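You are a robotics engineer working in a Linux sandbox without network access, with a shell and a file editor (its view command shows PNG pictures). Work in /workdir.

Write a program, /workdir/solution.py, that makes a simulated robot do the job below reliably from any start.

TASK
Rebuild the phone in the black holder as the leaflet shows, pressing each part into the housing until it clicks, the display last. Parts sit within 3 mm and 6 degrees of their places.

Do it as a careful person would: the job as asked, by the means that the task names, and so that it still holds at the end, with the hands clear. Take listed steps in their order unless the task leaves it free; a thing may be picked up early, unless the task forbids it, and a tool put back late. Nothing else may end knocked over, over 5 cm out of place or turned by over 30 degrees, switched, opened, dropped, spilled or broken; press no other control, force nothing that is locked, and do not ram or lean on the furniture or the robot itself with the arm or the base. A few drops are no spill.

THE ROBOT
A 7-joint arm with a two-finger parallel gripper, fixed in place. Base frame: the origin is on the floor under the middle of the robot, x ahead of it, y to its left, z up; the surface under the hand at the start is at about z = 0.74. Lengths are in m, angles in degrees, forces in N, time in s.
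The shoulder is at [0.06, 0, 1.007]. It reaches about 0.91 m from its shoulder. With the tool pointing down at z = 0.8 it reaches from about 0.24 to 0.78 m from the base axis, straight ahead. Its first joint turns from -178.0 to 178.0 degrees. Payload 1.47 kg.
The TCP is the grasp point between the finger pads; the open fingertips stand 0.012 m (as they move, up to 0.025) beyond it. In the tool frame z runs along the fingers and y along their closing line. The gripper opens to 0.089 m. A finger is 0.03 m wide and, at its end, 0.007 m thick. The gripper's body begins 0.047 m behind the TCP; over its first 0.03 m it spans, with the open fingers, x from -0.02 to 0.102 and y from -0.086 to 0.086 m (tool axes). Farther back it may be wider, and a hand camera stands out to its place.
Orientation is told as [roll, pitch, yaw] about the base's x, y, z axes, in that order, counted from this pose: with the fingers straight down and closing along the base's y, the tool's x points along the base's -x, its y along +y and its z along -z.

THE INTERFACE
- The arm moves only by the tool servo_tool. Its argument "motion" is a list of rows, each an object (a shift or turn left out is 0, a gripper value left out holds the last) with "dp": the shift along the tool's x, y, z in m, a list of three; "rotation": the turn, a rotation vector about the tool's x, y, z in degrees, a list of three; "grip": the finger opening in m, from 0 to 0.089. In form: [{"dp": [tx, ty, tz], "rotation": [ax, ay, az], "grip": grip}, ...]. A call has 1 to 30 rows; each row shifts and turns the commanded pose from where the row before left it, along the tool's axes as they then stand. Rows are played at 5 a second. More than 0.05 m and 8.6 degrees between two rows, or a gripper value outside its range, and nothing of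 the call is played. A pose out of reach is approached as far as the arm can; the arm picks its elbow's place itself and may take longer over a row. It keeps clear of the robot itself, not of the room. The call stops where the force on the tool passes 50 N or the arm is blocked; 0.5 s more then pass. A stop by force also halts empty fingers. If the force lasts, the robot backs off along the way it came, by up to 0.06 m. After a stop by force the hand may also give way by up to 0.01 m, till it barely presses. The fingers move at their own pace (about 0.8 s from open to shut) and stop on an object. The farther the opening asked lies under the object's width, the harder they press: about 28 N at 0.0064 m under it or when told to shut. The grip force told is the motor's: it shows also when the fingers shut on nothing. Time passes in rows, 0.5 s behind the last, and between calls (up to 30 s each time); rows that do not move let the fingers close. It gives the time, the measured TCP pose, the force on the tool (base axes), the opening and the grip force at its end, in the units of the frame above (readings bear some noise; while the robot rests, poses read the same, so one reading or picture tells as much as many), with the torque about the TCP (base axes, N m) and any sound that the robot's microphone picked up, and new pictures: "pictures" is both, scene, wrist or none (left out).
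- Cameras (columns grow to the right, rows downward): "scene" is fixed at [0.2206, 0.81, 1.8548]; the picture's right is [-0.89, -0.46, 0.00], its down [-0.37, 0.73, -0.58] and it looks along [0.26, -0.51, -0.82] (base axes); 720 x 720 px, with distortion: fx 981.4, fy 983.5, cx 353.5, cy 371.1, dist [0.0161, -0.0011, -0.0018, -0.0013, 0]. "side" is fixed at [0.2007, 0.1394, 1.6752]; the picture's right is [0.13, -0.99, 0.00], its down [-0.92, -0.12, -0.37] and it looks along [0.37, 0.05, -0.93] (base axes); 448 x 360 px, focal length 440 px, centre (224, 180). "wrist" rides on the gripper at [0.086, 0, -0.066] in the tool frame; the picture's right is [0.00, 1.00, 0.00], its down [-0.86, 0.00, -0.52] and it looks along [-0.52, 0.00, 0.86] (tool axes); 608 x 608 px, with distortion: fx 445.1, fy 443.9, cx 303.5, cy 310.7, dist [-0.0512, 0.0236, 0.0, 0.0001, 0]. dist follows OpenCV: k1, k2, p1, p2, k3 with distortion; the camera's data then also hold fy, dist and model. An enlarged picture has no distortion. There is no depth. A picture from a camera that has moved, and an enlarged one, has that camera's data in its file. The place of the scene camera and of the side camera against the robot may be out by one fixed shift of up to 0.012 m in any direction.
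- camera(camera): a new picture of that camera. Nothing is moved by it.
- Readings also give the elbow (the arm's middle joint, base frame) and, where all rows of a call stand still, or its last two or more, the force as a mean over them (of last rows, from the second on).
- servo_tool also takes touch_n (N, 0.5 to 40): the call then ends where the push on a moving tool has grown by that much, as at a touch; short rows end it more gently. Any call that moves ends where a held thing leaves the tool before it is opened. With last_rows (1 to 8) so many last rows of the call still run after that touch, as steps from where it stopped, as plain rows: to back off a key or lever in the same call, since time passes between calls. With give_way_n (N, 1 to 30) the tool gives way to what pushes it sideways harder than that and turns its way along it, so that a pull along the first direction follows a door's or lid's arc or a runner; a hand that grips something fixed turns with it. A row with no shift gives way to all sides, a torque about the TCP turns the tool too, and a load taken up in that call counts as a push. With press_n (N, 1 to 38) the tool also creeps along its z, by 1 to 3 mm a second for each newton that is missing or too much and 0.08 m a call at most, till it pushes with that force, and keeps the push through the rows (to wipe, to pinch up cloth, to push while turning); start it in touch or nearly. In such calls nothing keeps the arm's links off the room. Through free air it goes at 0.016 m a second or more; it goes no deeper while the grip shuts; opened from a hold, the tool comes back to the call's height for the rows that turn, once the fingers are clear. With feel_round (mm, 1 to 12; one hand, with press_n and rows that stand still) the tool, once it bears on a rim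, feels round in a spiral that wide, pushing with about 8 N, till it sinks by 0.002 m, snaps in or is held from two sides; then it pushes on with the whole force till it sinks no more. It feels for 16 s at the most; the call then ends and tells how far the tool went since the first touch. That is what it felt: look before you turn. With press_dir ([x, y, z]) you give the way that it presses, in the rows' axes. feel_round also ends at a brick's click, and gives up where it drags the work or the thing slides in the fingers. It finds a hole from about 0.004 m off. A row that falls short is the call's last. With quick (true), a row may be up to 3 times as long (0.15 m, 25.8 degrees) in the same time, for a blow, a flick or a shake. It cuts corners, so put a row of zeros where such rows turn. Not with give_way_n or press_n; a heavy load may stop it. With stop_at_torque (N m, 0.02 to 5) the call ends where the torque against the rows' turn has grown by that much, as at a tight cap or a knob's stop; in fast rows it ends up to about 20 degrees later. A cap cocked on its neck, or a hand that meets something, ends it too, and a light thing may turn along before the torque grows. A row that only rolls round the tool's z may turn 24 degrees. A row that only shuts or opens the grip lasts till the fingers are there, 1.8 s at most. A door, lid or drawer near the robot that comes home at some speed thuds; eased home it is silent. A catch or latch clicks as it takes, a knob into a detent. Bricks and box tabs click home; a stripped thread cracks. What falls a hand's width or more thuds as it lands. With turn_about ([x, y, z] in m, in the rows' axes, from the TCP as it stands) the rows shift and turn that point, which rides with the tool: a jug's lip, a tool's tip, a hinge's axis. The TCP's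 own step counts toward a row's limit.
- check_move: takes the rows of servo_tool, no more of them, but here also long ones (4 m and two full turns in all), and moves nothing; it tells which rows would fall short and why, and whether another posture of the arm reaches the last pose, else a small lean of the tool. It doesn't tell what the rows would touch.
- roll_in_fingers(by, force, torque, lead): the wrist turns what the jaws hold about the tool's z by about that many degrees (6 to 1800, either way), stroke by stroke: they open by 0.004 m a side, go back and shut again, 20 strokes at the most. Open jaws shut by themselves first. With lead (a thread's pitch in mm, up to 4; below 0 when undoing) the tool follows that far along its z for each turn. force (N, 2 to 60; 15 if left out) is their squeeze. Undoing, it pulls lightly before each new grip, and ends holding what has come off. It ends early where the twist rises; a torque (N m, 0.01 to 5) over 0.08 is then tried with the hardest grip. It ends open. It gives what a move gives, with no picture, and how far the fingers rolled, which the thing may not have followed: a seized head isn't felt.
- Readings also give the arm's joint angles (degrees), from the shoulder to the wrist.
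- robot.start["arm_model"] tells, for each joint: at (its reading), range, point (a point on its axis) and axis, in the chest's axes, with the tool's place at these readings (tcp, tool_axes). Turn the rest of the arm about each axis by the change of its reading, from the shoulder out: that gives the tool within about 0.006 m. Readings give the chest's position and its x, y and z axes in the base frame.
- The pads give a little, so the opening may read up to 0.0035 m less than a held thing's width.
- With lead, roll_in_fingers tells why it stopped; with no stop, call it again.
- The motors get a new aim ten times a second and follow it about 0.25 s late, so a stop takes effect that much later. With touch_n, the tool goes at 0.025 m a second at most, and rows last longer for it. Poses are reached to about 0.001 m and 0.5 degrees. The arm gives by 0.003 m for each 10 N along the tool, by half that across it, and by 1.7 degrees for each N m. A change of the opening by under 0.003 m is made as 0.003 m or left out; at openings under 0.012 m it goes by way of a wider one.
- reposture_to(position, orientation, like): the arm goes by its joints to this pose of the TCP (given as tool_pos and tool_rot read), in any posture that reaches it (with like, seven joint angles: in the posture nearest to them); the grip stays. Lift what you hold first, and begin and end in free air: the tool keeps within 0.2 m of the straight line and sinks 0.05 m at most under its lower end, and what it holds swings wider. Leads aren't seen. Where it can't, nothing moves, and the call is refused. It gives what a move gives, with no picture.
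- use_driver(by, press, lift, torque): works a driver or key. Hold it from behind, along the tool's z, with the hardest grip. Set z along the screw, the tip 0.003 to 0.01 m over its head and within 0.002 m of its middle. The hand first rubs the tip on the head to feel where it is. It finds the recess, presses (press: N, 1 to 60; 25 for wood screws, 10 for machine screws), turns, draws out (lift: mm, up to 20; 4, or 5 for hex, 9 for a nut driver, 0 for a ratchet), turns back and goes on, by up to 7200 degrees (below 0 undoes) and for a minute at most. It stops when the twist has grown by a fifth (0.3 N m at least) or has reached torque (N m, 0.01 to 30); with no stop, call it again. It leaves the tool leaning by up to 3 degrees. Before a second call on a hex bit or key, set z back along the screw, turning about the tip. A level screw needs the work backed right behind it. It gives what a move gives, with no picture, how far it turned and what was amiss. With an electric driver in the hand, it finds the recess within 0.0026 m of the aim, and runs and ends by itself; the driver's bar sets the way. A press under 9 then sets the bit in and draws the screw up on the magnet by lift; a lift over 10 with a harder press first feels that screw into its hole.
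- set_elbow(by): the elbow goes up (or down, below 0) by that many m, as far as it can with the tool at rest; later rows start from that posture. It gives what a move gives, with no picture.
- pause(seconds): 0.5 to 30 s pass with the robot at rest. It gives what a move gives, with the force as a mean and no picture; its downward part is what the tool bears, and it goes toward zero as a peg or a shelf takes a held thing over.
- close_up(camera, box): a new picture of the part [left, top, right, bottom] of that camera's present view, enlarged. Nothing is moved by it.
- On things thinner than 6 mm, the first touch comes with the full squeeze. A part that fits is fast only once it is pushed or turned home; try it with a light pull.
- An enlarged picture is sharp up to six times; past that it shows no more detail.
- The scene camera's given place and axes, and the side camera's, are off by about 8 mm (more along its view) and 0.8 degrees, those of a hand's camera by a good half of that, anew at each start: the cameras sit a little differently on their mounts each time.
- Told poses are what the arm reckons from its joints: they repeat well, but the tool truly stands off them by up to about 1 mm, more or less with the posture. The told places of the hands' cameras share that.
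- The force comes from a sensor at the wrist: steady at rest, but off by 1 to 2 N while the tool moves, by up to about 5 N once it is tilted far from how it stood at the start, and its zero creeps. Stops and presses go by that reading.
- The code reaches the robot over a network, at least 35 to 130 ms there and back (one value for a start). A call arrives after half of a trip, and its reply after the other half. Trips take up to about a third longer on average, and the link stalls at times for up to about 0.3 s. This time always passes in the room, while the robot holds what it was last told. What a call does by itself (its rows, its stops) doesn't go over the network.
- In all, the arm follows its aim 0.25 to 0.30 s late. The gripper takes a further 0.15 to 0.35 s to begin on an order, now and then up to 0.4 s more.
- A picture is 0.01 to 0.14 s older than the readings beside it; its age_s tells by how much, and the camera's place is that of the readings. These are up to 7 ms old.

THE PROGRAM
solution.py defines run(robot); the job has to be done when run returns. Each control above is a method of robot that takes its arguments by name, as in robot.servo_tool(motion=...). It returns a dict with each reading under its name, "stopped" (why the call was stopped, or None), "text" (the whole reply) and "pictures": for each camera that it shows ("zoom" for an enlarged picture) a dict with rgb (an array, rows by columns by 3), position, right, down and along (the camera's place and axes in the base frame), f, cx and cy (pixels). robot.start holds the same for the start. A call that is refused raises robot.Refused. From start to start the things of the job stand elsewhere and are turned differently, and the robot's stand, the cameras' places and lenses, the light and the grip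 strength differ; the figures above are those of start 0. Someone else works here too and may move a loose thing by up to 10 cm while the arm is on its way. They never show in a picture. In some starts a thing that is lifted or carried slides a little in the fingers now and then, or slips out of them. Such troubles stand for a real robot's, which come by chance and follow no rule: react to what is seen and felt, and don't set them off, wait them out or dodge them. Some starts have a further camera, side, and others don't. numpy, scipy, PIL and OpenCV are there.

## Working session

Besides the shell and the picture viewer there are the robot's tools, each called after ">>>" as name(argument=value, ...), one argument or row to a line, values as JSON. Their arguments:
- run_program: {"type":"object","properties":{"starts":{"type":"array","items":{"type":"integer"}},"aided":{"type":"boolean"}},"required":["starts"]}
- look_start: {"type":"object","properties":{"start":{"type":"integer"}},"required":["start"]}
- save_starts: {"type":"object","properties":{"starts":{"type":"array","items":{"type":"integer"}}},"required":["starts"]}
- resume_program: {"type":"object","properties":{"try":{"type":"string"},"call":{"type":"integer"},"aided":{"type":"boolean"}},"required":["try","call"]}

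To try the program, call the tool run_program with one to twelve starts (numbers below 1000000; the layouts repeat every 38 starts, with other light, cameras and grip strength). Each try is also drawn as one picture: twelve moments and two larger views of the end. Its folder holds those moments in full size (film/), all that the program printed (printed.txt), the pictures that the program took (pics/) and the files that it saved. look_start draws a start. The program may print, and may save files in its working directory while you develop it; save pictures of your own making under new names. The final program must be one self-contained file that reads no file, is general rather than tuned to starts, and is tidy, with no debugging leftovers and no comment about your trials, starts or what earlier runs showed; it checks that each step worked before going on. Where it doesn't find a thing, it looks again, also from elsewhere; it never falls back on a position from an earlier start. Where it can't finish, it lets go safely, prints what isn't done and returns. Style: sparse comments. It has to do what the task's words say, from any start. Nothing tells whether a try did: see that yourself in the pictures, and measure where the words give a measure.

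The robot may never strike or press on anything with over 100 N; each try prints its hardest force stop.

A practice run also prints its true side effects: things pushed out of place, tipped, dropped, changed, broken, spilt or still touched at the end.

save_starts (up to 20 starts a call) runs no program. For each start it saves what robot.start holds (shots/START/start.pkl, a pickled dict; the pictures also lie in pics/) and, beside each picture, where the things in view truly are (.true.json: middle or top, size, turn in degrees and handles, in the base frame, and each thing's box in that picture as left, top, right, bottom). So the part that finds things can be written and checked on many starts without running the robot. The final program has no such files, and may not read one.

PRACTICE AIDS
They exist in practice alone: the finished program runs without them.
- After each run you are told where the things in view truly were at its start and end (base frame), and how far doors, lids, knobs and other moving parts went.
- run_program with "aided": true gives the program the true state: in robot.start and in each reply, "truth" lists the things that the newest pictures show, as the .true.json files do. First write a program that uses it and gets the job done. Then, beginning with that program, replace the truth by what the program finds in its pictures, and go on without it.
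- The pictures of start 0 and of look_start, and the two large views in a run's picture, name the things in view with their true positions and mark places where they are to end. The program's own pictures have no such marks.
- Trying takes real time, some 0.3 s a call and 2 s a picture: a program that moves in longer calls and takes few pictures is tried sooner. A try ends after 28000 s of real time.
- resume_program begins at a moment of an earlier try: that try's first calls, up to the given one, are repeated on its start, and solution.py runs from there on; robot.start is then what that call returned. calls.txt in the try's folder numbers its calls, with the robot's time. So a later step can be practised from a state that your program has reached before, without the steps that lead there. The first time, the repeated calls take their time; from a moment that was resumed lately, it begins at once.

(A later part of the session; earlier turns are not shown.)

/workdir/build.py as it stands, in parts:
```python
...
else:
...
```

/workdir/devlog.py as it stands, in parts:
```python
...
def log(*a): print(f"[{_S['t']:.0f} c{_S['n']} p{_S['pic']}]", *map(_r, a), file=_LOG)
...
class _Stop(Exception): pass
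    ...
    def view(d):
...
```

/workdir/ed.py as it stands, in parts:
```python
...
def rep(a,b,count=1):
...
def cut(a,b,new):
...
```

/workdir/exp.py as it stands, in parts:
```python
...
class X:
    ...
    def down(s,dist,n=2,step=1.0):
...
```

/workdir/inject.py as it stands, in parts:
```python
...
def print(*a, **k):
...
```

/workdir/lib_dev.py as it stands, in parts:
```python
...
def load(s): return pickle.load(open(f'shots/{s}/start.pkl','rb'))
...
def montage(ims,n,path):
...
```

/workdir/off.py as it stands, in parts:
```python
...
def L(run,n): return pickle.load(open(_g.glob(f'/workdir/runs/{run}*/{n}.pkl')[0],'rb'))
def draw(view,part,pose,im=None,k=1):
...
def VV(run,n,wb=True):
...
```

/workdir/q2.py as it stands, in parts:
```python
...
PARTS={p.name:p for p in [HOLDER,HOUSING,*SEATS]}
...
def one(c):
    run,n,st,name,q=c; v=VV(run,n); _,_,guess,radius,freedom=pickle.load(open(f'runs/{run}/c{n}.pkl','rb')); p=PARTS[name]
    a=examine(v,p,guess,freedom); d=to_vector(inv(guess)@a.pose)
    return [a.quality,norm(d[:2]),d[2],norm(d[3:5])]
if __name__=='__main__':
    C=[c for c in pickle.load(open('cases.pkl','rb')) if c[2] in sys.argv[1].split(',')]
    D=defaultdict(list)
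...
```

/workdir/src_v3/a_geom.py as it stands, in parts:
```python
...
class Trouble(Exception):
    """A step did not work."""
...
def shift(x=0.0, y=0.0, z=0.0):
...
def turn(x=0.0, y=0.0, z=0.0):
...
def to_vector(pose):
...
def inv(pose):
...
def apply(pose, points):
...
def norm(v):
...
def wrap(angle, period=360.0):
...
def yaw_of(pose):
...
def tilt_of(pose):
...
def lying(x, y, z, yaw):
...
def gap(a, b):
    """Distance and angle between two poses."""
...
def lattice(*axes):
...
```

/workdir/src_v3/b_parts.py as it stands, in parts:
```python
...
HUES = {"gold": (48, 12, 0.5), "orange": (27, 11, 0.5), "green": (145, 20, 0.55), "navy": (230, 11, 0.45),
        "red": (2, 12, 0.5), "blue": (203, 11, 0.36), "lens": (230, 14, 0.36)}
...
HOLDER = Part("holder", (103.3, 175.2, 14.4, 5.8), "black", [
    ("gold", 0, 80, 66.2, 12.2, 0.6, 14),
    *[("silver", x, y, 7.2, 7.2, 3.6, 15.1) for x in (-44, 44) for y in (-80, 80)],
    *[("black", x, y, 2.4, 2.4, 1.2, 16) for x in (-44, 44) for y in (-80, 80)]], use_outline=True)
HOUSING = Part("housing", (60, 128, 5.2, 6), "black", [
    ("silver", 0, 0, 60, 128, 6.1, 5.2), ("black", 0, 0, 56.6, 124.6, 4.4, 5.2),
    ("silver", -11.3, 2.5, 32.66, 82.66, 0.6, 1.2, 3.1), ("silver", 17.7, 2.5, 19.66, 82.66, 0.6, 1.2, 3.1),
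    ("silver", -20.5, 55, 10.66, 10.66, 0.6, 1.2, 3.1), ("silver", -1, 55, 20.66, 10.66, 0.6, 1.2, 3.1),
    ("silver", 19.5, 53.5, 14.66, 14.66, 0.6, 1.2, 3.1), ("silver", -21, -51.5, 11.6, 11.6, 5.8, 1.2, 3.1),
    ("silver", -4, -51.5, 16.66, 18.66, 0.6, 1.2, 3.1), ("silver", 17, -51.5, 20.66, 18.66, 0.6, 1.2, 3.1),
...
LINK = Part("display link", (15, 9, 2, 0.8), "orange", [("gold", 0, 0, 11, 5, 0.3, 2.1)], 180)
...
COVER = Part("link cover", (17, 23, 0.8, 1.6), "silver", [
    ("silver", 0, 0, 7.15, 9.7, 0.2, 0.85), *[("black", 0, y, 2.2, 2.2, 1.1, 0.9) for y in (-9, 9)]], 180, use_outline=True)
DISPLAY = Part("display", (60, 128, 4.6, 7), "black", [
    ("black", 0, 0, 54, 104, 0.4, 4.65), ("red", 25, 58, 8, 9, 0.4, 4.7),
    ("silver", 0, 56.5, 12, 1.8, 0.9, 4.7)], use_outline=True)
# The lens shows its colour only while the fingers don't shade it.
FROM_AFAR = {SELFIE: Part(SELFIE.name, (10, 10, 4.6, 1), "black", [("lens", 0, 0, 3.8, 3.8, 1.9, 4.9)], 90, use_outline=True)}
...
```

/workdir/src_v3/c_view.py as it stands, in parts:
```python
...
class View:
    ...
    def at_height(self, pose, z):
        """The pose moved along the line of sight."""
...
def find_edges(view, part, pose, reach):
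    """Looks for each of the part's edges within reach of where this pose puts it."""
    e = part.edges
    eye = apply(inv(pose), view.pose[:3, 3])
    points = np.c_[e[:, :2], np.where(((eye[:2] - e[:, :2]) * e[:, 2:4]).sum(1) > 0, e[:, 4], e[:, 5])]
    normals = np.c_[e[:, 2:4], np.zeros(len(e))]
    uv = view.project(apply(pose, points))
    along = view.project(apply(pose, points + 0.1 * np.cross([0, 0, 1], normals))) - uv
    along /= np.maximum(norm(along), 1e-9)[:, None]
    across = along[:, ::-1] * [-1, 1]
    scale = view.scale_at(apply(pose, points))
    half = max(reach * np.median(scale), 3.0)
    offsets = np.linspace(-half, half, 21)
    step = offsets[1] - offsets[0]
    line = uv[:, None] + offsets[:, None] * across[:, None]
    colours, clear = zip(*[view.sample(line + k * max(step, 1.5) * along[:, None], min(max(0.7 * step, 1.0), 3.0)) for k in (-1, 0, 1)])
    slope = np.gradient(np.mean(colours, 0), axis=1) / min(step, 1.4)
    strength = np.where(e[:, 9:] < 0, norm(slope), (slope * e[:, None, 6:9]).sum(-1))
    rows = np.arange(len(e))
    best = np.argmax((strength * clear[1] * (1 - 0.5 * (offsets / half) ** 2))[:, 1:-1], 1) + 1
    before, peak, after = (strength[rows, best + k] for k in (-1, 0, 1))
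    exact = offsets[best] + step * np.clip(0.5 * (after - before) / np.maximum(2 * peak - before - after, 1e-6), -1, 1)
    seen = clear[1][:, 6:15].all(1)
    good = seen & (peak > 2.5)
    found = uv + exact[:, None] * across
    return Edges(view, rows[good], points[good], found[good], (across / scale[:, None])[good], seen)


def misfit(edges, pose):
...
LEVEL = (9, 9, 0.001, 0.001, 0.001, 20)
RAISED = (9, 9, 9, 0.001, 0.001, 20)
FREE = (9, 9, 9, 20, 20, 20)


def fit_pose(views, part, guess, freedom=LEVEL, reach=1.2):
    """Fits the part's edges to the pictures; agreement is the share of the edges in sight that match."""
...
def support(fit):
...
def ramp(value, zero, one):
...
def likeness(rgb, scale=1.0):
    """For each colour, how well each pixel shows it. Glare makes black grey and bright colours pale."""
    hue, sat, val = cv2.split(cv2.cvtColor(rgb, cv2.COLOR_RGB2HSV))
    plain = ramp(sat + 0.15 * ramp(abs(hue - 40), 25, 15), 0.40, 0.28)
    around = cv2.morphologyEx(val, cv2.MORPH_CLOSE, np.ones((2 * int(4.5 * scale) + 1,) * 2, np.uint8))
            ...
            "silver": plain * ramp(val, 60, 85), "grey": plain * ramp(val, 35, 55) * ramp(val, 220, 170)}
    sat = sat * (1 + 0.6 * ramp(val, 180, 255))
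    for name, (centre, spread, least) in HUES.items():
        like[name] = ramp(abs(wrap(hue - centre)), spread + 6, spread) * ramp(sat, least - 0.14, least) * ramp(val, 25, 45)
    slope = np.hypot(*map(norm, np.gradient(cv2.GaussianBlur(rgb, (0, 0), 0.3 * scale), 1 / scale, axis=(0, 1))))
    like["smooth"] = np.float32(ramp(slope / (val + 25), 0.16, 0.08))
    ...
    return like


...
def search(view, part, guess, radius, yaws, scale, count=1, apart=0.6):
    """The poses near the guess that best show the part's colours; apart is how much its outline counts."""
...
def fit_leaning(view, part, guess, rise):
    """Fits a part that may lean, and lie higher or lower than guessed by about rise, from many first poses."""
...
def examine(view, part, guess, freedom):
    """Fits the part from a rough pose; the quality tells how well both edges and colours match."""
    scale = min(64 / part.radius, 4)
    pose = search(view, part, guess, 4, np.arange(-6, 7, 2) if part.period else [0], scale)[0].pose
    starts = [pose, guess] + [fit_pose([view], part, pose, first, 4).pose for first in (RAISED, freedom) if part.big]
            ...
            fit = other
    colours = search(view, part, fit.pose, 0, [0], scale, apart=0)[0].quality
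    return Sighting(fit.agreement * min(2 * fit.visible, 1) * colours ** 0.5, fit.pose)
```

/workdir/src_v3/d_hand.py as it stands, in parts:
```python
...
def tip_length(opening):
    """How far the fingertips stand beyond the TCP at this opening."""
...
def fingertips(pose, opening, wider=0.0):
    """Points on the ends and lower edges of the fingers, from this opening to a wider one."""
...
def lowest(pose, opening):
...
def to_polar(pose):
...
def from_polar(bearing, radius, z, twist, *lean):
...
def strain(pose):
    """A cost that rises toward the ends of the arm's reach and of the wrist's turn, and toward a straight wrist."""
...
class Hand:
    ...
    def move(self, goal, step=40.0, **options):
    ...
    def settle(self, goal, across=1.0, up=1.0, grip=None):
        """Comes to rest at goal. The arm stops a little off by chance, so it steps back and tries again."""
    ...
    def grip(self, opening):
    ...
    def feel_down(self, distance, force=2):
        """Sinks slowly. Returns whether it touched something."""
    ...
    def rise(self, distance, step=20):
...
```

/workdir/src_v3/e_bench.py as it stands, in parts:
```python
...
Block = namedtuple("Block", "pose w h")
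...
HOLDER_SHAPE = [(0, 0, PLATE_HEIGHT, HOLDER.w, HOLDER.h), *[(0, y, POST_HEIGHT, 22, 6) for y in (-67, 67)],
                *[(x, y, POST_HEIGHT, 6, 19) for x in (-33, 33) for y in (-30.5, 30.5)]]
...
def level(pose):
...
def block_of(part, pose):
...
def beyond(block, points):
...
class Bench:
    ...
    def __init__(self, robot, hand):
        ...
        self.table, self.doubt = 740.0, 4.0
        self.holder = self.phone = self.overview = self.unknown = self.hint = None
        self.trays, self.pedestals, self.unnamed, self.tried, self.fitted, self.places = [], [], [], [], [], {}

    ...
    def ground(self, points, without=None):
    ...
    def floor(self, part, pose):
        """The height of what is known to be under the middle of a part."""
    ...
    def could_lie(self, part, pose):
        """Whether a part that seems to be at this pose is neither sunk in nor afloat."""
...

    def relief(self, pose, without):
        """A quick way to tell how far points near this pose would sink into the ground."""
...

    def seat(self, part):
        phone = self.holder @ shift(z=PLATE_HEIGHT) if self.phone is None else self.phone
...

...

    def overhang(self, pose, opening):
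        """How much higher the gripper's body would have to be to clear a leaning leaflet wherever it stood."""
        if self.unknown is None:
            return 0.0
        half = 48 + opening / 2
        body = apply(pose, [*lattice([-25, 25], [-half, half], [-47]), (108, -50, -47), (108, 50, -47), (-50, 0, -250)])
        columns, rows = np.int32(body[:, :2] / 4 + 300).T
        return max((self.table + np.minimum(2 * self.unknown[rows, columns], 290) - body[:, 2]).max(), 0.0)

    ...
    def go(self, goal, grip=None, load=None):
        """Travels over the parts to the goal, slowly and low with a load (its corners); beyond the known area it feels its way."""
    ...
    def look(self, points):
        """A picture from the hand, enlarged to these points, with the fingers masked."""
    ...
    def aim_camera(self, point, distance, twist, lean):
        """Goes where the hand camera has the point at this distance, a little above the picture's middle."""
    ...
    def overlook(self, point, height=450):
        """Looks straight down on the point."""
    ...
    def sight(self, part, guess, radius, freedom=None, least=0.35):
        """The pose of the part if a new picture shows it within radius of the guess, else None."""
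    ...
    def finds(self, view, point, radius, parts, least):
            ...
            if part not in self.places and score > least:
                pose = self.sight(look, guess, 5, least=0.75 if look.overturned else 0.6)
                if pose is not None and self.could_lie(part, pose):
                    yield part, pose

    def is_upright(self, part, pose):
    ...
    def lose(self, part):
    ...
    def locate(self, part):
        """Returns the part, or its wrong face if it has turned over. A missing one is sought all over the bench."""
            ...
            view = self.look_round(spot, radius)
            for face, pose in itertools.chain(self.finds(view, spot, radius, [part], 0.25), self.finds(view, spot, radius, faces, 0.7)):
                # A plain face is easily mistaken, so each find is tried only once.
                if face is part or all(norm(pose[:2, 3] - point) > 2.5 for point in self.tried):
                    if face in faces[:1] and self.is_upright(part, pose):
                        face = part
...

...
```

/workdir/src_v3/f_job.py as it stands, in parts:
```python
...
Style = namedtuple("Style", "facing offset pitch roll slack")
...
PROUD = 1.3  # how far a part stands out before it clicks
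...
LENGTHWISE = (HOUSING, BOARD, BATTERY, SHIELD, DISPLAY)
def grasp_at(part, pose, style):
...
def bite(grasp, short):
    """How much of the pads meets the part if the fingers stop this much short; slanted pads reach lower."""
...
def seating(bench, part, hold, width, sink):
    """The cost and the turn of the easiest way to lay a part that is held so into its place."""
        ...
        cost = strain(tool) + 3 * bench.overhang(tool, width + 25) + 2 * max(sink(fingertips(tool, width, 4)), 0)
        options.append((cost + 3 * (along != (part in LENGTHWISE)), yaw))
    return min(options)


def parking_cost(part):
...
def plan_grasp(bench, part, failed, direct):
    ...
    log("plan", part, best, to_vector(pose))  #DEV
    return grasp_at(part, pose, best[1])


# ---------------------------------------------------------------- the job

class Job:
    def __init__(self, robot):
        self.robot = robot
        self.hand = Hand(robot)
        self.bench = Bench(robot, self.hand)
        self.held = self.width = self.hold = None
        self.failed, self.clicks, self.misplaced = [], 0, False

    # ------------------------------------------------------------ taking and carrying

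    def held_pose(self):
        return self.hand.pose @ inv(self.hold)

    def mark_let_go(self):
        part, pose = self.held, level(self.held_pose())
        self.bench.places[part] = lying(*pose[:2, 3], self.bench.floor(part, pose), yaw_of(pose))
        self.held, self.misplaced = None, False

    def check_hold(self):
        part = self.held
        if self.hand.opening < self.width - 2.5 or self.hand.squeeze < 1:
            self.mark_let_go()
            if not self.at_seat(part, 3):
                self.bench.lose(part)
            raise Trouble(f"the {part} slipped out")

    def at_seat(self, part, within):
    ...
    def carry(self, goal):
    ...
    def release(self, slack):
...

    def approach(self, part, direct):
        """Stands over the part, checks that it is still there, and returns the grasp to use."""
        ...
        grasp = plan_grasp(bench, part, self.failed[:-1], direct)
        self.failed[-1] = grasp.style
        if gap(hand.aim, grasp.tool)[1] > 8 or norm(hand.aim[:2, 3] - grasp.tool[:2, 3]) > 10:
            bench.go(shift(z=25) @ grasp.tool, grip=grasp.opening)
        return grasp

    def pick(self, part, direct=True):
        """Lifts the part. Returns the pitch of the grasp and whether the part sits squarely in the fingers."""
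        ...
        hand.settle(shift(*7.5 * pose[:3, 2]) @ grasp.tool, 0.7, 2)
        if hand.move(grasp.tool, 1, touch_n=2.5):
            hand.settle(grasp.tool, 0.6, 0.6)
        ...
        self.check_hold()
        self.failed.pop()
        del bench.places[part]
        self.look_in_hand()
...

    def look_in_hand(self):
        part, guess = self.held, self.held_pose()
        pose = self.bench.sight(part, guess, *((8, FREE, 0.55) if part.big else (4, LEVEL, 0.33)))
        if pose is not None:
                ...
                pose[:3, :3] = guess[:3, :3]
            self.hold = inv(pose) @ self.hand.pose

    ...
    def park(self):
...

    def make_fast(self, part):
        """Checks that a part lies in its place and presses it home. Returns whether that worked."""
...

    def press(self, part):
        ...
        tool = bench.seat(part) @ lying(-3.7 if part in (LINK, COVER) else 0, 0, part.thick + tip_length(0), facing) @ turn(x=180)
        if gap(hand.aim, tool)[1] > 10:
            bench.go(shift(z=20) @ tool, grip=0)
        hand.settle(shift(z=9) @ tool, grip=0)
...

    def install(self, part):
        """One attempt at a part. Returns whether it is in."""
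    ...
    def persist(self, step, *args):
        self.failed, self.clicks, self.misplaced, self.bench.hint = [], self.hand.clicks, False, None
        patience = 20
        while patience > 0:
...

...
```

View /workdir/m.png

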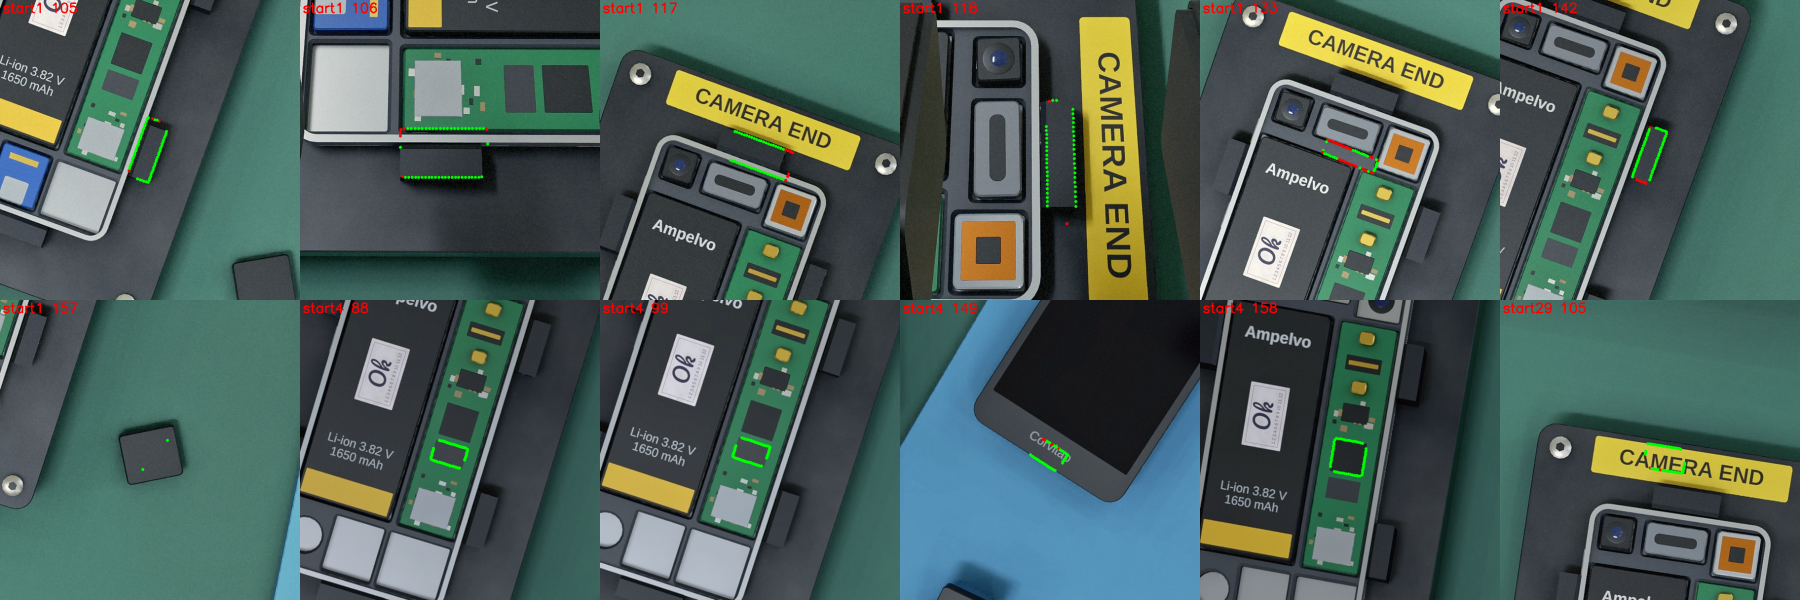

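```bash
cd /workdir && cat ed.py && cat > e1.py <<'E'
from ed import *
# pictures
rep('''FREE = (9, 9, 9, 20, 20, 20)
''','''TIPPED = (9, 9, 1, 12, 12, 8)
FREE = (9, 9, 9, 20, 20, 20)
''')
rep('''    sat = sat * (1 + 0.6 * ramp(val, 180, 255))
    for name, (centre, spread, least) in HUES.items():
        like[name] = ramp(abs(wrap(hue - centre)), spread + 6, spread) * ramp(sat, least - 0.14, least) * ramp(val, 25, 45)
''','''    glare = ramp(val, 180, 255)
    for name, (centre, spread, least) in HUES.items():
        like[name] = (ramp(abs(wrap(hue - centre)) - 9 * glare ** 2, spread + 6, spread)
                      * ramp(sat * (1 + 0.6 * glare), least - 0.14, least) * ramp(val, 25, 45))
''')
cut('''    scale = min(64 / part.radius, 4)
    pose = search(view, part, guess, 4,''','''    colours = search(view, part, fit.pose, 0''','''
    def merit(fit):
        change = inv(guess) @ fit.pose
        return support(fit) * (1 - min(0.03 * tilt_of(change) * part.big + 0.02 * norm(change[:2, 3]), 0.15))

    scale = min(64 / part.radius, 4)
    pose = search(view, part, guess, 4, np.arange(-6, 7, 2) if part.period else [0], scale)[0].pose
    wide = [fit_pose([view], part, pose, first, 4) for first in (RAISED, freedom) if part.big]
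    fit = max(wide + [fit_pose([view], part, start, freedom) for start in [pose, guess] + [f.pose for f in wide]], key=merit)
    if fit.agreement < 0.75 and (freedom != LEVEL or part.thin):
        other = fit_leaning(view, part, pose, freedom[2])
        if merit(other) > merit(fit) and (part.big or other.agreement > 0.85):
            fit = other
''')
# bench
cut('''    def relief(self''','''    def seat(self''','''    def relief(self, pose, without, reach=80):
        """A quick way to tell how far points near this pose would sink into the ground."""
        corner, steps = pose[:3, 3] - reach, range(2 * reach + 1)
        heights = self.ground(corner + lattice(steps, steps, [0]), without).reshape(len(steps), -1)
        return lambda points: (heights[tuple(np.clip(np.rint(points - corner).astype(int), 0, 2 * reach).T[:2])] - points[:, 2]).max()

''')
rep('''    def overhang(self, pose, opening):
        """How much higher the gripper's body would have to be to clear a leaning leaflet wherever it stood."""
        if self.unknown is None:
            return 0.0
''','''    def remoteness(self, points):
        columns, rows = np.int32(points[..., :2] / 4 + 300).T
        return self.unknown[rows, columns]

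    def overhang(self, pose, opening):
        """How much higher the gripper's body would have to be to clear a leaning leaflet wherever it stood."""
''')
rep('''        columns, rows = np.int32(body[:, :2] / 4 + 300).T
        return max((self.table + np.minimum(2 * self.unknown[rows, columns], 290)''','''        return max((self.table + np.minimum(2 * self.remoteness(body), 290)''')
rep('''        self.holder = self.phone = self.overview = self.unknown = self.hint = None
''','''        self.holder = self.phone = self.overview = self.hint = None
        self.unknown = np.zeros((600, 600))
''')
rep('''                pose = self.sight(look, guess, 5, least=0.75 if look.overturned else 0.6)
                if pose is not None and self.could_lie(part, pose):
                    yield part, pose
''','''                guess = view.at_height(guess, max(guess[2, 3], self.floor(part, guess)))
                pose = self.sight(look, guess, 5, least=0.8 if look.overturned else 0.6)
                if pose is not None and self.could_lie(part, pose) and not (part.overturned and self.is_known(view, part, pose)):
                    yield part, pose

    def is_known(self, view, face, pose):
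        """Whether a plain face that seems to be at this pose is only a known patch of its colour."""
        things = {HOLDER: self.holder, **self.places, **{part: self.seat(part) for part in self.fitted}}.items()
        patches = [Block(at @ shift(m.x, m.y, m.z), m.w, m.h) for part, at in things for m in part.marks if m.colour == face.colour]
        patches += [block_of(part, at) for part, at in things if part.colour == face.colour]
        patches += [Block(self.holder @ shift(x, y, z), w + 4, h + 4) for x, y, z, w, h in HOLDER_SHAPE]
        top = pose @ shift(z=face.thick)
        return any(beyond(patch, view.at_height(top, patch.pose[2, 3])[:3, 3]) < 0 for patch in patches if patch.h < 2 * face.radius + 15)

    def is_on_table(self, face, pose, spot):
        """Tells a stray part from its picture on the leaflet by a look from another side, and returns over the spot."""
        if self.remoteness(pose[:3, 3]) < 25:
            return True
        self.aim_camera(pose[:3, 3], 400, 0, 48)
        seen = self.sight(FROM_AFAR.get(face, face), pose, 4, least=0.55)
        self.overlook(spot)
        return seen is not None
''')
cut('''            for face, pose in itertools.chain(self.finds''','''                    if face in faces[:1] and''','''            finds = [self.finds(view, spot, radius, [face], 0.7 if face.overturned else 0.25) for face in [part, *faces]]
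            for face, pose in itertools.chain(*finds):
                # A plain face is easily mistaken, so each find is tried only twice.
                fresh = face is part or sum(norm(pose[:2, 3] - point) < 4 for point in self.tried) < 2
                if fresh and self.is_on_table(face, pose, spot):
''')
# job
rep('''        options.append((cost + 3 * (along != (part in LENGTHWISE)), yaw))''','''        options.append((cost + 3 * (along != (part in LENGTHWISE)) + 2 * (yaw > 0), yaw))''')
rep('''    return grasp_at(part, pose, best[1])

''','''    return grasp_at(part, pose, best[1])


def plan_shove(bench, part, chance):
    """The pose of the shut fingers and the stroke that push a hemmed-in part to where it can be gripped."""
    pose, options = bench.places[part], []
    sink = bench.relief(pose, part, 220)
    underside = apply(pose, lattice(np.linspace(-0.45, 0.45, 9) * part.w, np.linspace(-0.48, 0.48, 15) * part.h, [0]))
    styles = [Style(90, offset, 0, 1, 10) for offset in (-27, 0, 27)] if part.big else [Style(facing, 0, 0, 1, 10) for facing in (0, 90)]
    grips = [fingertips(grasp.tool, grasp.width, 14) for grasp in (grasp_at(part, pose, style) for style in styles)]
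    for facing, yaw, side in itertools.product(range(0, 360, 90), range(0, 360, 90), (0, -0.15, 0.15)):
        length, width = (part.h, part.w) if facing % 180 else (part.w, part.h)
        frame = level(pose @ turn(z=facing) @ shift(-length / 2, side * width, part.thick))
        tool = frame @ lying(-10 if yaw % 180 else -18, 0, tip_length(0) - 4, yaw) @ turn(x=180)
        short = max(sink(fingertips(tool, 0, 3)) + 1, 0)
        tool = shift(z=short) @ tool
        first = 3 * short + 30 * max(short - 2.5, 0) + 40 * abs(side) + strain(tool) + bench.overhang(tool, 0) + chance.uniform(0, 8)
        swept = np.r_[underside - [0, 0, -max(sink(underside), 0)], fingertips(tool, 0)]
        for slant in (0, -12, 12):
            blocked = 0
            for distance in range(10, 131, 10):
                stroke = distance * (frame @ turn(z=slant))[:3, 0]
                blocked = max(blocked, sink(swept + stroke) - 1)
                drop = [0, 0, min(sink(underside + stroke), 0)]
                cramp = max(min(sink(tips + stroke + drop) for tips in grips), 0)
                cost = first + 15 * blocked + 12 * min(cramp, 6) + 0.15 * distance + 0.4 * abs(slant)
                options.append((cost + bench.remoteness(pose[:3, 3] + stroke), tool, stroke))
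    log("shove", part, to_vector(pose), [(o[0], to_vector(inv(level(pose)) @ o[1])[:3], o[2] @ pose[:3, :3]) for o in sorted(options, key=lambda o: o[0])[:1]])  #DEV
    return min(options, key=lambda option: option[0])[1:]

''')
rep('''        self.failed, self.clicks, self.misplaced = [], 0, False
''','''        self.failed, self.misses, self.clicks, self.misplaced = [], 0, 0, False
''')
rep('''        self.failed, self.clicks, self.misplaced, self.bench.hint = [], self.hand.clicks, False, None
''','''        self.failed, self.misses, self.clicks, self.misplaced = [], 0, self.hand.clicks, False
        self.bench.hint, self.bench.tried = None, []
''')
rep('''        self.failed[-1] = grasp.style
''','''        self.failed[-1] = grasp.style
        if self.misses > (bite(grasp, bench.relief(pose, part)(fingertips(grasp.tool, grasp.width, 4))) > 1 - 2 * part.thin):
            self.shove(part)
            raise Trouble(f"the {part} had to be pushed into the open")
''')
rep('''    def approach(self, part, direct):''','''    def shove(self, part):
        hand, bench = self.hand, self.bench
        tool, stroke = plan_shove(bench, part, hand.chance)
        self.failed, self.misses = [], 0
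        bench.go(shift(z=10) @ tool, grip=0)
        if hand.feel_down(10 + 2 * part.thin) and not part.thin:
            hand.rise(1)
        hand.move(shift(*stroke + 3 * stroke / norm(stroke)) @ hand.aim, 4, touch_n=6)
        log("shoved", hand.pose[:3, 3] - tool[:3, 3], stroke, hand.stopped)  #DEV
        bench.places[part] = shift(*hand.pose[:2, 3] - tool[:2, 3]) @ bench.places[part]
        hand.move(shift(*-4 * stroke / norm(stroke)) @ shift(z=4) @ hand.aim)

    def approach(self, part, direct):''')
rep('''        if hand.move(grasp.tool, 1, touch_n=2.5):''','''        self.misses += 1
        if hand.move(grasp.tool, 1, touch_n=2.5):''')
rep('''        self.failed.pop()
''','''        self.failed, self.misses = self.failed[:-1], 0
''')
cut('''        pose = self.bench.sight(part, guess, *((8''','''            self.hold = inv(pose) @ self.hand.pose''','''        pose = self.bench.sight(part, guess, *((8, FREE, 0.55) if part.big else (4, TIPPED, 0.45)))
        if pose is not None:
            if not part.big and gap(guess, pose)[1] < 25:
                # A small part rights itself as it is set down.
                pose = shift(*(pose - guess)[:3] @ [0, 0, part.thick / 2, 1]) @ guess
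''')
cut('''    def make_fast(self''','''        if gap(hand.aim, tool)[1] > 10:
            bench.go(shift(z=20) @ tool, grip=0)''','''    def facing(self, part):
        return 90 if part in LENGTHWISE else 180 * (abs(yaw_of(inv(self.bench.phone) @ self.hand.pose)) > 90)

    def square_up(self, part):
        """Straightens a part that lies askew in its place by closing the fingers on it."""
        hand, bench = self.hand, self.bench
        grasp = grasp_at(part, bench.seat(part) @ shift(z=PROUD), Style(self.facing(part), 0, 0, 1, 7))
        if gap(hand.aim, grasp.tool)[1] > 10:
            bench.go(shift(z=20) @ grasp.tool)
        hand.settle(shift(z=9) @ grasp.tool, 0.4, grip=grasp.opening)
        hand.feel_down(9)
        hand.grip(grasp.width - 2)
        log("squared", hand.pose[2, 3] - grasp.tool[2, 3], hand.opening, hand.squeeze)  #DEV
        hand.grip(grasp.width + 4)
        hand.rise(12, 6)

    def make_fast(self, part, squarings=2):
        """Checks that a part lies in its place and presses it home. Returns whether that worked."""
        bench = self.bench
        seat = bench.seat(part) @ shift(z=0 if part is HOUSING else PROUD)
        pose = bench.sight(part, seat, 8, FREE if part.big else LEVEL, 0.5 if part.marks else 0.8)
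        if pose is None:
            # A small dark part may be there all the same.
            return not part.big and self.press(part)
        bench.places[part] = pose
        off = inv(seat) @ bench.lens.at_height(pose, seat[2, 3])
        askew = abs(wrap(yaw_of(off), part.period)) if part.period else 0
        if part is HOUSING:
            return max(norm(off[:2, 3]), pose[2, 3] - seat[2, 3], askew, tilt_of(off)) < 2.2
        if norm(off[:2, 3]) > 2.5 or max(askew, tilt_of(off)) > (4 if part.big else 12):
            return False
        if part.thin and askew > 4.5 - squarings and self.hand.clicks == self.clicks:
            self.square_up(part)
            return squarings > 0 and self.make_fast(part, squarings - 1)
        return self.press(part)

    def press(self, part):
        """Presses on the part's place with shut fingers. Returns whether the part has clicked."""
        hand, bench = self.hand, self.bench
        tool = bench.seat(part) @ lying(-3.7 * (part in (LINK, COVER)), 0, part.thick + tip_length(0), self.facing(part)) @ turn(x=180)
''')
E
python e1.py && python q5.py 032_start4 49 55 67 032_start7 78 && python q2.py first,second,laid
```

```text
import glob
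def rep(a,b,count=1):
    hits=[f for f in sorted(glob.glob('/workdir/src/*.py'))+['/workdir/devlog.py'] if a in open(f).read()]
    assert len(hits)==1,(hits,a)
    p=open(hits[0]).read(); assert count==0 or p.count(a)==count,(p.count(a),a)
    open(hits[0],'w').write(p.replace(a,b))
def cut(a,b,new):
    hits=[f for f in sorted(glob.glob('/workdir/src/*.py')) if a in open(f).read()]
    assert len(hits)==1,(hits,a)
    p=open(hits[0]).read(); assert p.count(a)==1,a; i=p.index(a); j=p.index(b,i+1) if b else len(p)
    open(hits[0],'w').write(p[:i]+new+p[j:])
032_start4 49 ('battery', 32, 4.6, 2) 0.73 [-0.38 -0.4   0.77  1.19  0.03 -0.05]
032_start4 55 ('battery', 32, 4.6, 2) 0.72 [-0.07 -0.31 -0.09  0.06  0.    0.02]
032_start4 67 ('selfie camera', 10, 4.6, 0) 0.48 [-0.38 -0.26  0.    0.   -0.   -0.13]
032_start7 78 ('vibration motor', 11, 4.2, 1) 0.71 [-1.33 -1.7   2.57 -0.    0.   -0.  ]multiprocessing.pool.RemoteTraceback: 
"""
Traceback (most recent call last):
  File "/workdir/q2.py", line 9, in one
    run,n,st,name,q=c; v=VV(run,n); _,_,guess,radius,freedom=pickle.load(open(f'runs/{run}/c{n}.pkl','rb')); p=PARTS[name]
                                                                                                               ~~~~~^^^^^^
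KeyError: 'overturned loudspeaker'
"""

The above exception was the direct cause of the following exception:

Traceback (most recent call last):
  File "/workdir/q2.py", line 15, in <module>
    for c,r in zip(C,Pool(2).map(one,C)): D[c[3],c[2]].append((r,c))
                     ~~~~~~~~~~~^^^^^^^
KeyError: 'overturned loudspeaker'
```

```bash
cd /workdir && python - <<'E'
from ed import *
rep("underside - [0, 0, -max(sink(underside), 0)]","underside + [0, 0, max(sink(underside), 0)]")
s=open('q2.py').read()
s=s.replace("if c[2] in sys.argv[1].split(',')]","if c[2] in sys.argv[1].split(',') and c[3] in PARTS]").replace("    a=examine(v,p,guess,freedom); d=","    if st.startswith('hand') and not p.big: freedom=TIPPED\n    a=examine(v,p,guess,freedom); d=")
open('q2.py','w').write(s)
E
python q2.py first,second,hand,hand2,laid
```

```text
holder       
housing      |first q0.92/0.93 d0.5/1.0 t1|second q0.82/0.88 d0.2/0.3 t0|hand q0.80/0.82 d0.4/1.1 t1|hand2 q0.81/0.83 d0.2/0.7 t0|laid q0.88/0.90 d0.3/0.7 t0
main board   |first q0.58/0.73 d0.4/0.7 t1|second q0.60/0.78 d0.3/0.6 t1|hand q0.48/0.75 d0.4/0.8 t0|hand2 q0.62/0.74 d0.3/0.8 t0|laid q0.70/0.76 d0.3/0.6 t0
battery      |first q0.04/0.92 d0.4/3.6 t13|second q0.74/0.92 d0.3/1.3 t4|hand q0.77/0.93 d0.6/1.2 t2|hand2 q0.84/0.91 d0.5/1.0 t0|laid q0.73/0.79 d1.4/3.2 t2
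selfie camer |first q0.95/0.96 d0.6/1.2 t0|second q0.75/1.00 d0.2/0.3 t0|hand q0.88/0.89 d0.8/1.9 t4|hand2 q0.73/0.89 d0.6/1.2 t3|laid q0.41/0.58 d0.7/1.5 t0
earpiece     |first q0.92/1.00 d0.6/1.3 t0|second q0.65/0.86 d0.1/0.5 t0|hand q0.25/0.56 d0.7/1.3 t2|hand2 q0.37/0.50 d0.7/1.2 t5|laid q0.37/0.76 d0.3/1.9 t0
main camera  |first q0.98/1.00 d0.5/1.2 t0|second q0.99/1.00 d0.3/0.6 t0|hand q0.78/0.93 d0.5/1.3 t2|hand2 q0.90/0.94 d0.6/1.8 t3|laid q0.99/1.00 d0.4/1.2 t0
vibration mo |first q0.71/1.00 d0.8/2.2 t25|second q1.00/1.00 d0.2/0.4 t1|hand q0.82/0.97 d0.9/2.0 t19|hand2 q0.31/0.97 d0.8/1.6 t15|laid q0.29/1.00 d0.5/1.0 t0
charging mod |first q0.88/1.00 d1.0/1.8 t0|second q0.76/0.90 d0.3/0.6 t0|hand q0.53/0.86 d1.1/2.4 t10|hand2 q0.81/0.93 d0.4/0.9 t10|laid q0.72/0.88 d0.3/0.6 t0
loudspeaker  |first q0.99/1.00 d1.0/1.9 t0|second q0.73/0.96 d0.2/0.5 t0|hand q0.97/0.98 d0.4/1.2 t2|hand2 q0.95/0.99 d0.5/1.5 t4|laid q0.93/1.00 d0.4/1.2 t0
display link |first q0.99/1.00 d0.6/1.2 t0|second q0.90/1.00 d0.1/0.4 t0|hand q0.41/0.60 d0.8/1.4 t7|hand2 q0.36/0.62 d0.3/0.7 t7|laid q1.00/1.00 d0.6/1.3 t0
shield can   |first q0.98/1.00 d0.5/1.8 t0|second q1.00/1.00 d0.3/0.6 t0|hand q0.95/0.98 d0.8/1.5 t4|hand2 q0.94/0.98 d1.0/1.4 t4|laid q0.99/1.00 d0.6/1.9 t0
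motor bracke |first q0.84/0.94 d0.8/1.2 t0|second q0.83/0.88 d0.2/0.5 t0|hand q0.58/0.82 d0.7/0.9 t10|hand2 q0.76/0.85 d0.9/1.4 t10|laid q0.80/0.88 d1.0/2.2 t0
link cover   |first q0.93/0.96 d0.6/1.0 t0|second q0.76/0.88 d0.3/0.4 t0|hand q0.77/0.84 d0.3/1.9 t6|hand2 q0.84/0.94 d0.6/1.6 t6|laid q0.78/0.89 d0.7/1.4 t0
display      |first q0.79/0.83 d0.6/1.1 t2|second q0.78/0.84 d0.2/0.6 t0|hand q0.75/0.84 d0.6/1.1 t2|hand2 q0.77/0.82 d0.2/0.7 t0|laid q0.72/0.81 d0.3/0.7 t0
```

```bash
cd /workdir && cat > t4.py <<'E'
from q2 import *
D=pickle.load(open('q2.pkl','rb')); ims=[]
for a in sys.argv[1:]:
    nm,st,k=a.split(':'); L=sorted(D[nm.replace('_',' '),st],key=lambda x:x[0][0])
    for i in map(int,k.split(',')):
        r,c=L[i]; run,n=c[:2]; v=VV(run,n); _,_,guess,radius,freedom=pickle.load(open(f'runs/{run}/c{n}.pkl','rb')); p=PARTS[c[3]]
        if st.startswith('hand') and not p.big: freedom=TIPPED
        s=examine(v,p,guess,freedom); col=search(v,p,s.pose,0,[0],min(64/p.radius,4),apart=0)[0].quality
        print(run,n,nm,st,round(s.quality,2),'col',round(col,2)); ims.append(draw(v,p,s.pose))
k=600 if len(ims)<=3 else 450 if len(ims)<=4 else 380
montage([cv2.resize(i,(k,k),interpolation=cv2.INTER_AREA) for i in ims],min(len(ims),4),'m.png')
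E
python t4.py main_board:first:0,6 main_board:hand:0 earpiece:hand:0 earpiece:laid:0 vibration_motor:hand2:0 selfie_camera:laid:6 display:first:0
```

```text
032_start7 41 main_board first 0.58 col 0.46
032_start1 40 main_board first 0.74 col 0.7
032_start2 38 main_board hand 0.48 col 0.26
032_start35 56 earpiece hand 0.25 col 0.25
032_start11 65 earpiece laid 0.37 col 0.14
032_start7 85 vibration_motor hand2 0.31 col 0.62
032_start8 54 selfie_camera laid 0.59 col 1.0
032_start1 199 display first 0.79 col 0.99
```

View /workdir/m.png

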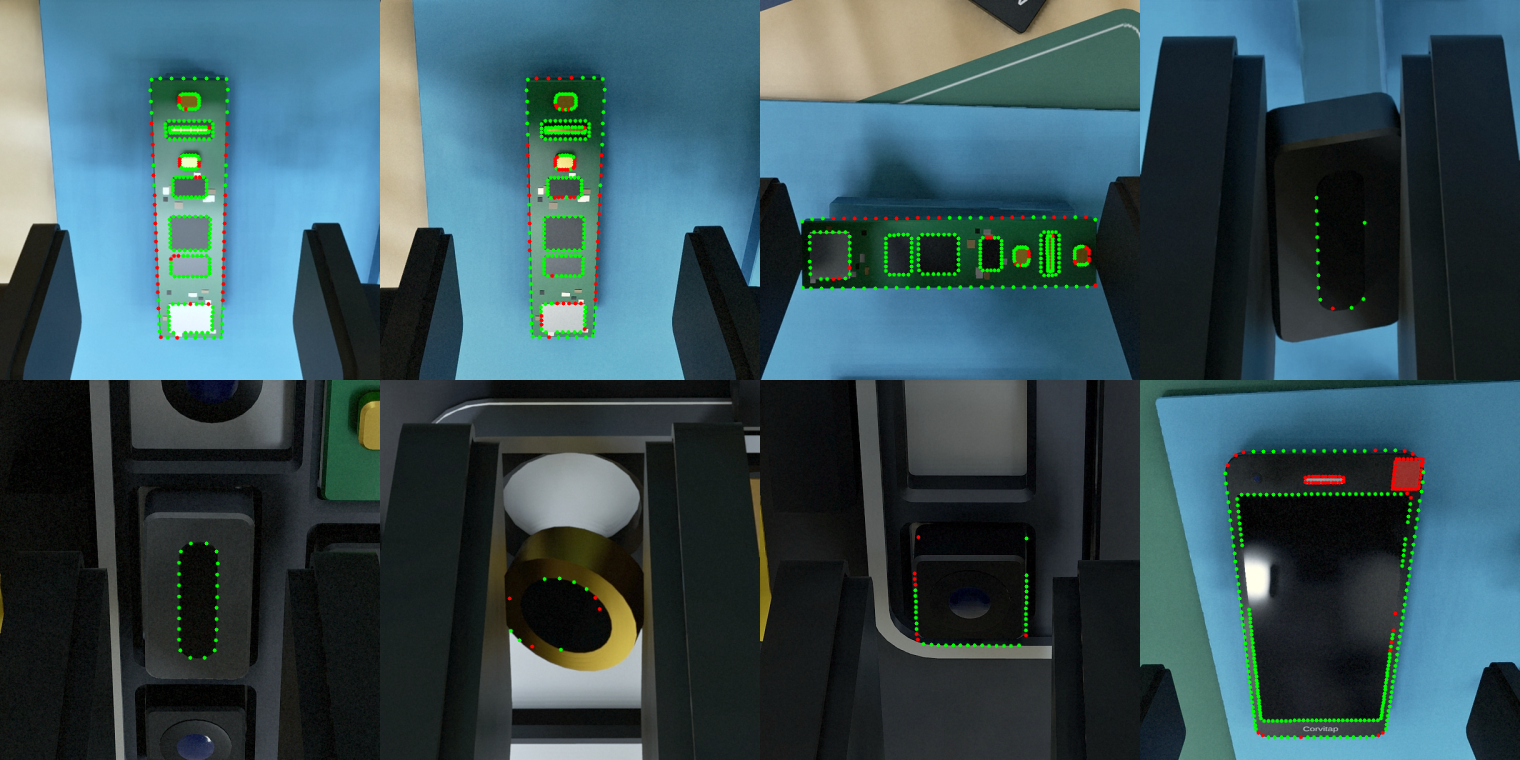

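```bash
cd /workdir && cat > t5.py <<'E'
from q2 import *
def one(c):
    run,n,st,name,q=c; v=VV(run,n); _,_,guess,radius,freedom=pickle.load(open(f'runs/{run}/c{n}.pkl','rb')); p=PARTS[name]
    pose=examine(v,p,guess,freedom).pose
    e=find_edges(v,p,pose,0.7); r=misfit(e,pose)
    n2=np.c_[p.edges[e.index,2:4],np.zeros(len(r))]
    g=(misfit(e._replace(points=e.points+.1*n2),pose)-r)/.1
    return np.c_[p.edges[e.index][:,[9,2,3]],-r/g]
if __name__=='__main__':
    C=[c for c in pickle.load(open('cases.pkl','rb')) if c[3] in PARTS and (c[2]=='second' or c[2] in('first','hand') and PARTS[c[3]].big) and (len(sys.argv)<2 or c[3] in sys.argv[1:])]
    D=defaultdict(list)
    for c,r in zip(C,Pool(2).map(one,C)): D[c[3]].append(r)
    for k,v in D.items():
        v=np.concatenate(v); out=[]
        for m in np.unique(v[:,0]):
            if k=='shield can' and m>0: continue
            out.append(f'{m:.0f}:'+','.join(f'{np.median(v[(v[:,0]==m)&(v[:,1:3]@d>.9),3]):.2f}' if ((v[:,0]==m)&(v[:,1:3]@d>.9)).any() else '-' for d in ([1,0],[-1,0],[0,1],[0,-1])))
        print(k,' '.join(out).replace('0.','.'))
E
python t5.py
```

```text
battery -1:.01,.01,-.00,-.08 0:.02,.03,.04,.02 1:-.02,-.01,-.02,.01
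housing 0:.03,.03,.02,-.05 1:-.06,-.04,.02,-.12 2:.06,.02,-.03,.03 3:.00,.03,-.01,-.03 4:.03,-.02,-.03,.03 5:.04,.03,-.01,.04 6:.00,-.00,-.02,.03 7:-.23,-.27,-.33,-.03 8:.04,.03,-.24,-.02 9:.01,.00,-.23,-.04 10:.01,.02,.00,.04
main board -1:-.01,.02,.12,.02 0:-.01,-.02,-.11,.09 1:.05,.06,.14,-.04 2:.02,.02,.06,-.03 3:.07,-.01,.05,.11 4:.00,-.00,-.02,.01 5:.05,.03,-.03,.04 6:-.07,-.01,.09,-.07 7:.05,.07,-.00,.04
selfie camera -1:.05,.03,.01,.01
earpiece 0:.08,.02,-.01,-.00
main camera 0:.00,.01,.02,.02 1:.02,.09,.04,.04
vibration motor 0:-.01,-.01,.01,.00
charging module 0:.02,.03,.01,.02 1:.03,.02,.06,.01
loudspeaker 0:.06,.06,.02,.02
display link 0:.01,.01,-.00,-.00
shield can 0:.01,.01,.02,.04
motor bracket -1:-.06,.00,.03,.03 0:.00,.08,.04,.02 1:.04,.02,.02,-.00 2:.08,-.01,.02,.02
link cover -1:-.01,-.09,-.12,.00 0:.05,.02,.02,.01 1:.02,.04,.02,.01 2:.02,.04,.02,.01
display -1:.03,.06,.26,.22 0:-.01,-.04,.18,-.13 1:-.42,.49,-.07,.24 2:-,-,-.13,.12
```

```bash
cd /workdir && python - <<'E'
from ed import *
rep('''(60, 128, 4.6, 7), "black", [
    ("black", 0, 0, 54, 104, 0.4, 4.65), ("red", 25, 58, 8, 9, 0.4, 4.7),
    ("silver", 0, 56.5,''','''(60, 128.4, 4.6, 7), "black", [
    ("black", 0, 0.15, 54, 104, 0.4, 4.65), ("red", 24.55, 57.85, 8.05, 9.15, 0.4, 4.7),
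    ("silver", 0, 56.4,''')
rep("colours ** 0.5","colours ** 0.3")
rep("good = seen & (peak > 2.5)","good = seen & (peak > np.minimum(2.5, 0.8 + 0.04 * colours[1].mean((1, 2))))")
E
python t5.py display; python q2.py first,hand,laid | cut -c1-130
cat > x2.py <<'E'

def experiment(job):
    h, b = job.hand, job.bench; rng = np.random.default_rng()
    def recover(part):
        face = b.locate(part)
        if face is not part: return job.install(part)
        square = job.pick(part)[1]
        if not square or seating(b, part, job.hold, job.width, b.relief(b.seat(part), part))[0] > parking_cost(part):
            job.park(); return False
        return True
    for part, n in ((DISPLAY, 5), (HOUSING, 5)):
        home = b.places[part]; job.persist(recover, part)
        for i in range(n):
            log('=====', part.name + str(i))
            up = lambda p: shift(z=b.table + 28 - lowest(p, h.opening)) @ p
            a, c = to_polar(up(home @ job.hold)), to_polar(up(b.seat(part) @ job.hold)); L = norm(home[:2, 3] - b.holder[:2, 3])
            job.carry(from_polar(*c + (a - c) * rng.uniform(50, 105) / L))
            h.grip(job.width + 8); h.rise(10); job.mark_let_go(); b.lose(part)
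            try: job.persist(recover, part)
            except Trouble: log('FAILED'); break
        else:
            job.carry(shift(z=8) @ level(home) @ job.hold); h.feel_down(12); job.release(6)
print = lambda *a, **k: __import__('builtins').print(*a, **k) if k or 'CRASH' in str(a) else None
E
python build.py state=032_start35:housing exp=x2.py
```

```text
display -1:.03,.05,.19,.01 0:-.02,-.05,.06,-.02 1:-.01,.07,-.05,.05 2:-,-,-.09,.04
holder       
housing      |first q0.94/0.95 d0.5/1.0 t1|hand q0.84/0.87 d0.4/1.1 t1|laid q0.91/0.92 d0.3/0.7 t0
main board   |first q0.67/0.79 d0.4/0.7 t1|hand q0.63/0.82 d0.4/0.8 t0|laid q0.77/0.82 d0.3/0.6 t1
battery      |first q0.08/0.94 d0.4/14.0 t26|hand q0.84/0.95 d0.6/1.2 t2|laid q0.74/0.77 d1.3/3.2 t2
selfie camer |first q0.97/0.97 d0.6/1.2 t0|hand q0.89/0.91 d0.8/1.9 t4|laid q0.54/0.66 d0.7/1.3 t0
earpiece     |first q0.92/1.00 d0.6/1.3 t0|hand q0.58/0.71 d0.7/1.2 t3|laid q0.55/0.84 d0.3/1.8 t0
main camera  |first q0.99/1.00 d0.5/1.2 t0|hand q0.82/0.95 d0.5/1.3 t2|laid q0.99/1.00 d0.4/1.2 t0
vibration mo |first q0.82/1.00 d0.8/2.2 t25|hand q0.89/0.98 d0.9/2.0 t19|laid q0.31/1.00 d0.5/1.0 t0
charging mod |first q0.88/1.00 d1.0/1.8 t0|hand q0.68/0.92 d1.1/2.4 t10|laid q0.72/0.88 d0.3/0.6 t0
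loudspeaker  |first q0.99/1.00 d1.0/1.9 t0|hand q0.98/0.99 d0.4/1.2 t2|laid q0.93/1.00 d0.4/1.2 t0
display link |first q1.00/1.00 d0.6/1.2 t0|hand q0.53/0.73 d0.8/1.4 t7|laid q1.00/1.00 d0.6/1.3 t0
shield can   |first q0.99/1.00 d0.5/1.8 t0|hand q0.97/0.99 d0.8/1.5 t4|laid q0.99/1.00 d0.6/1.9 t0
motor bracke |first q0.84/0.94 d0.8/1.2 t0|hand q0.63/0.87 d0.7/0.9 t10|laid q0.81/0.89 d1.0/2.2 t0
link cover   |first q0.92/0.96 d0.6/1.0 t0|hand q0.79/0.84 d0.3/1.9 t6|laid q0.79/0.91 d0.7/1.4 t0
display      |first q0.87/0.94 d0.5/1.0 t2|hand q0.92/0.98 d0.6/1.1 t1|laid q0.90/0.94 d0.3/0.7 t0
resume call 45
```

>>> resume_program(
  try="032_start35",
  call=45,
)

```text
start 35: the program ran to its end; ended at 833 s after 528 calls; force stops 0; side effects: none; picture: runs/034_start35/film.png
truly, at the start (base frame, m): phone housing middle [0.645, 0.291, 0.755], turned -89.0 degrees; main board middle [0.651, 0.446, 0.754], turned -89.0 degrees; flat battery middle [0.503, 0.201, 0.742], turned 78.0 degrees; main camera middle [0.664, -0.012, 0.754], turned -86.0 degrees; earpiece middle [0.594, -0.01, 0.754], turned -96.0 degrees; selfie camera middle [0.662, -0.067, 0.754], turned -97.0 degrees; loudspeaker middle [0.511, 0.073, 0.754], turned -87.0 degrees; charging module middle [0.509, 0.003, 0.754], turned -98.0 degrees; vibration motor middle [0.592, -0.065, 0.754], turned -92.0 degrees; shield can middle [0.52, 0.282, 0.753], turned -87.0 degrees; display link middle [0.52, 0.337, 0.753], turned -96.0 degrees; link cover middle [0.521, 0.392, 0.752], turned -88.0 degrees; motor bracket middle [0.521, 0.452, 0.752], turned -95.0 degrees; display panel middle [0.636, 0.071, 0.752], turned -94.0 degrees; small parts board middle [0.59, 0.011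, 0.746], turned -92.0 degrees; green wide plug middle [0.482, -0.363, 0.744], turned -90.0 degrees
truly, at the end (base frame, m): phone housing middle [0.645, 0.291, 0.755], turned -89.0 degrees; main board middle [0.651, 0.446, 0.754], turned -89.0 degrees; flat battery middle [0.503, 0.201, 0.742], turned 78.0 degrees; main camera middle [0.695, -0.035, 0.754], turned -97.0 degrees; earpiece middle [0.628, -0.021, 0.754], turned -107.0 degrees; loudspeaker middle [0.562, 0.074, 0.754], turned -97.0 degrees; charging module middle [0.547, 0.006, 0.754], turned -109.0 degrees; vibration motor middle [0.615, -0.075, 0.754], turned -102.0 degrees; shield can middle [0.52, 0.282, 0.753], turned -87.0 degrees; display link middle [0.52, 0.337, 0.753], turned -96.0 degrees; link cover middle [0.521, 0.392, 0.752], turned -88.0 degrees; motor bracket middle [0.521, 0.452, 0.752], turned -95.0 degrees; display panel middle [0.636, 0.072, 0.753], turned -94.0 degrees; large parts board middle [0.6, 0.367, 0.746], turned -91.0 degrees; small parts board middle [0.627, -0.001, 0.746], turned -103.0 degrees; phone leaflet middle [0.898, 0.072, 0.873], turned -95.0 degrees
```

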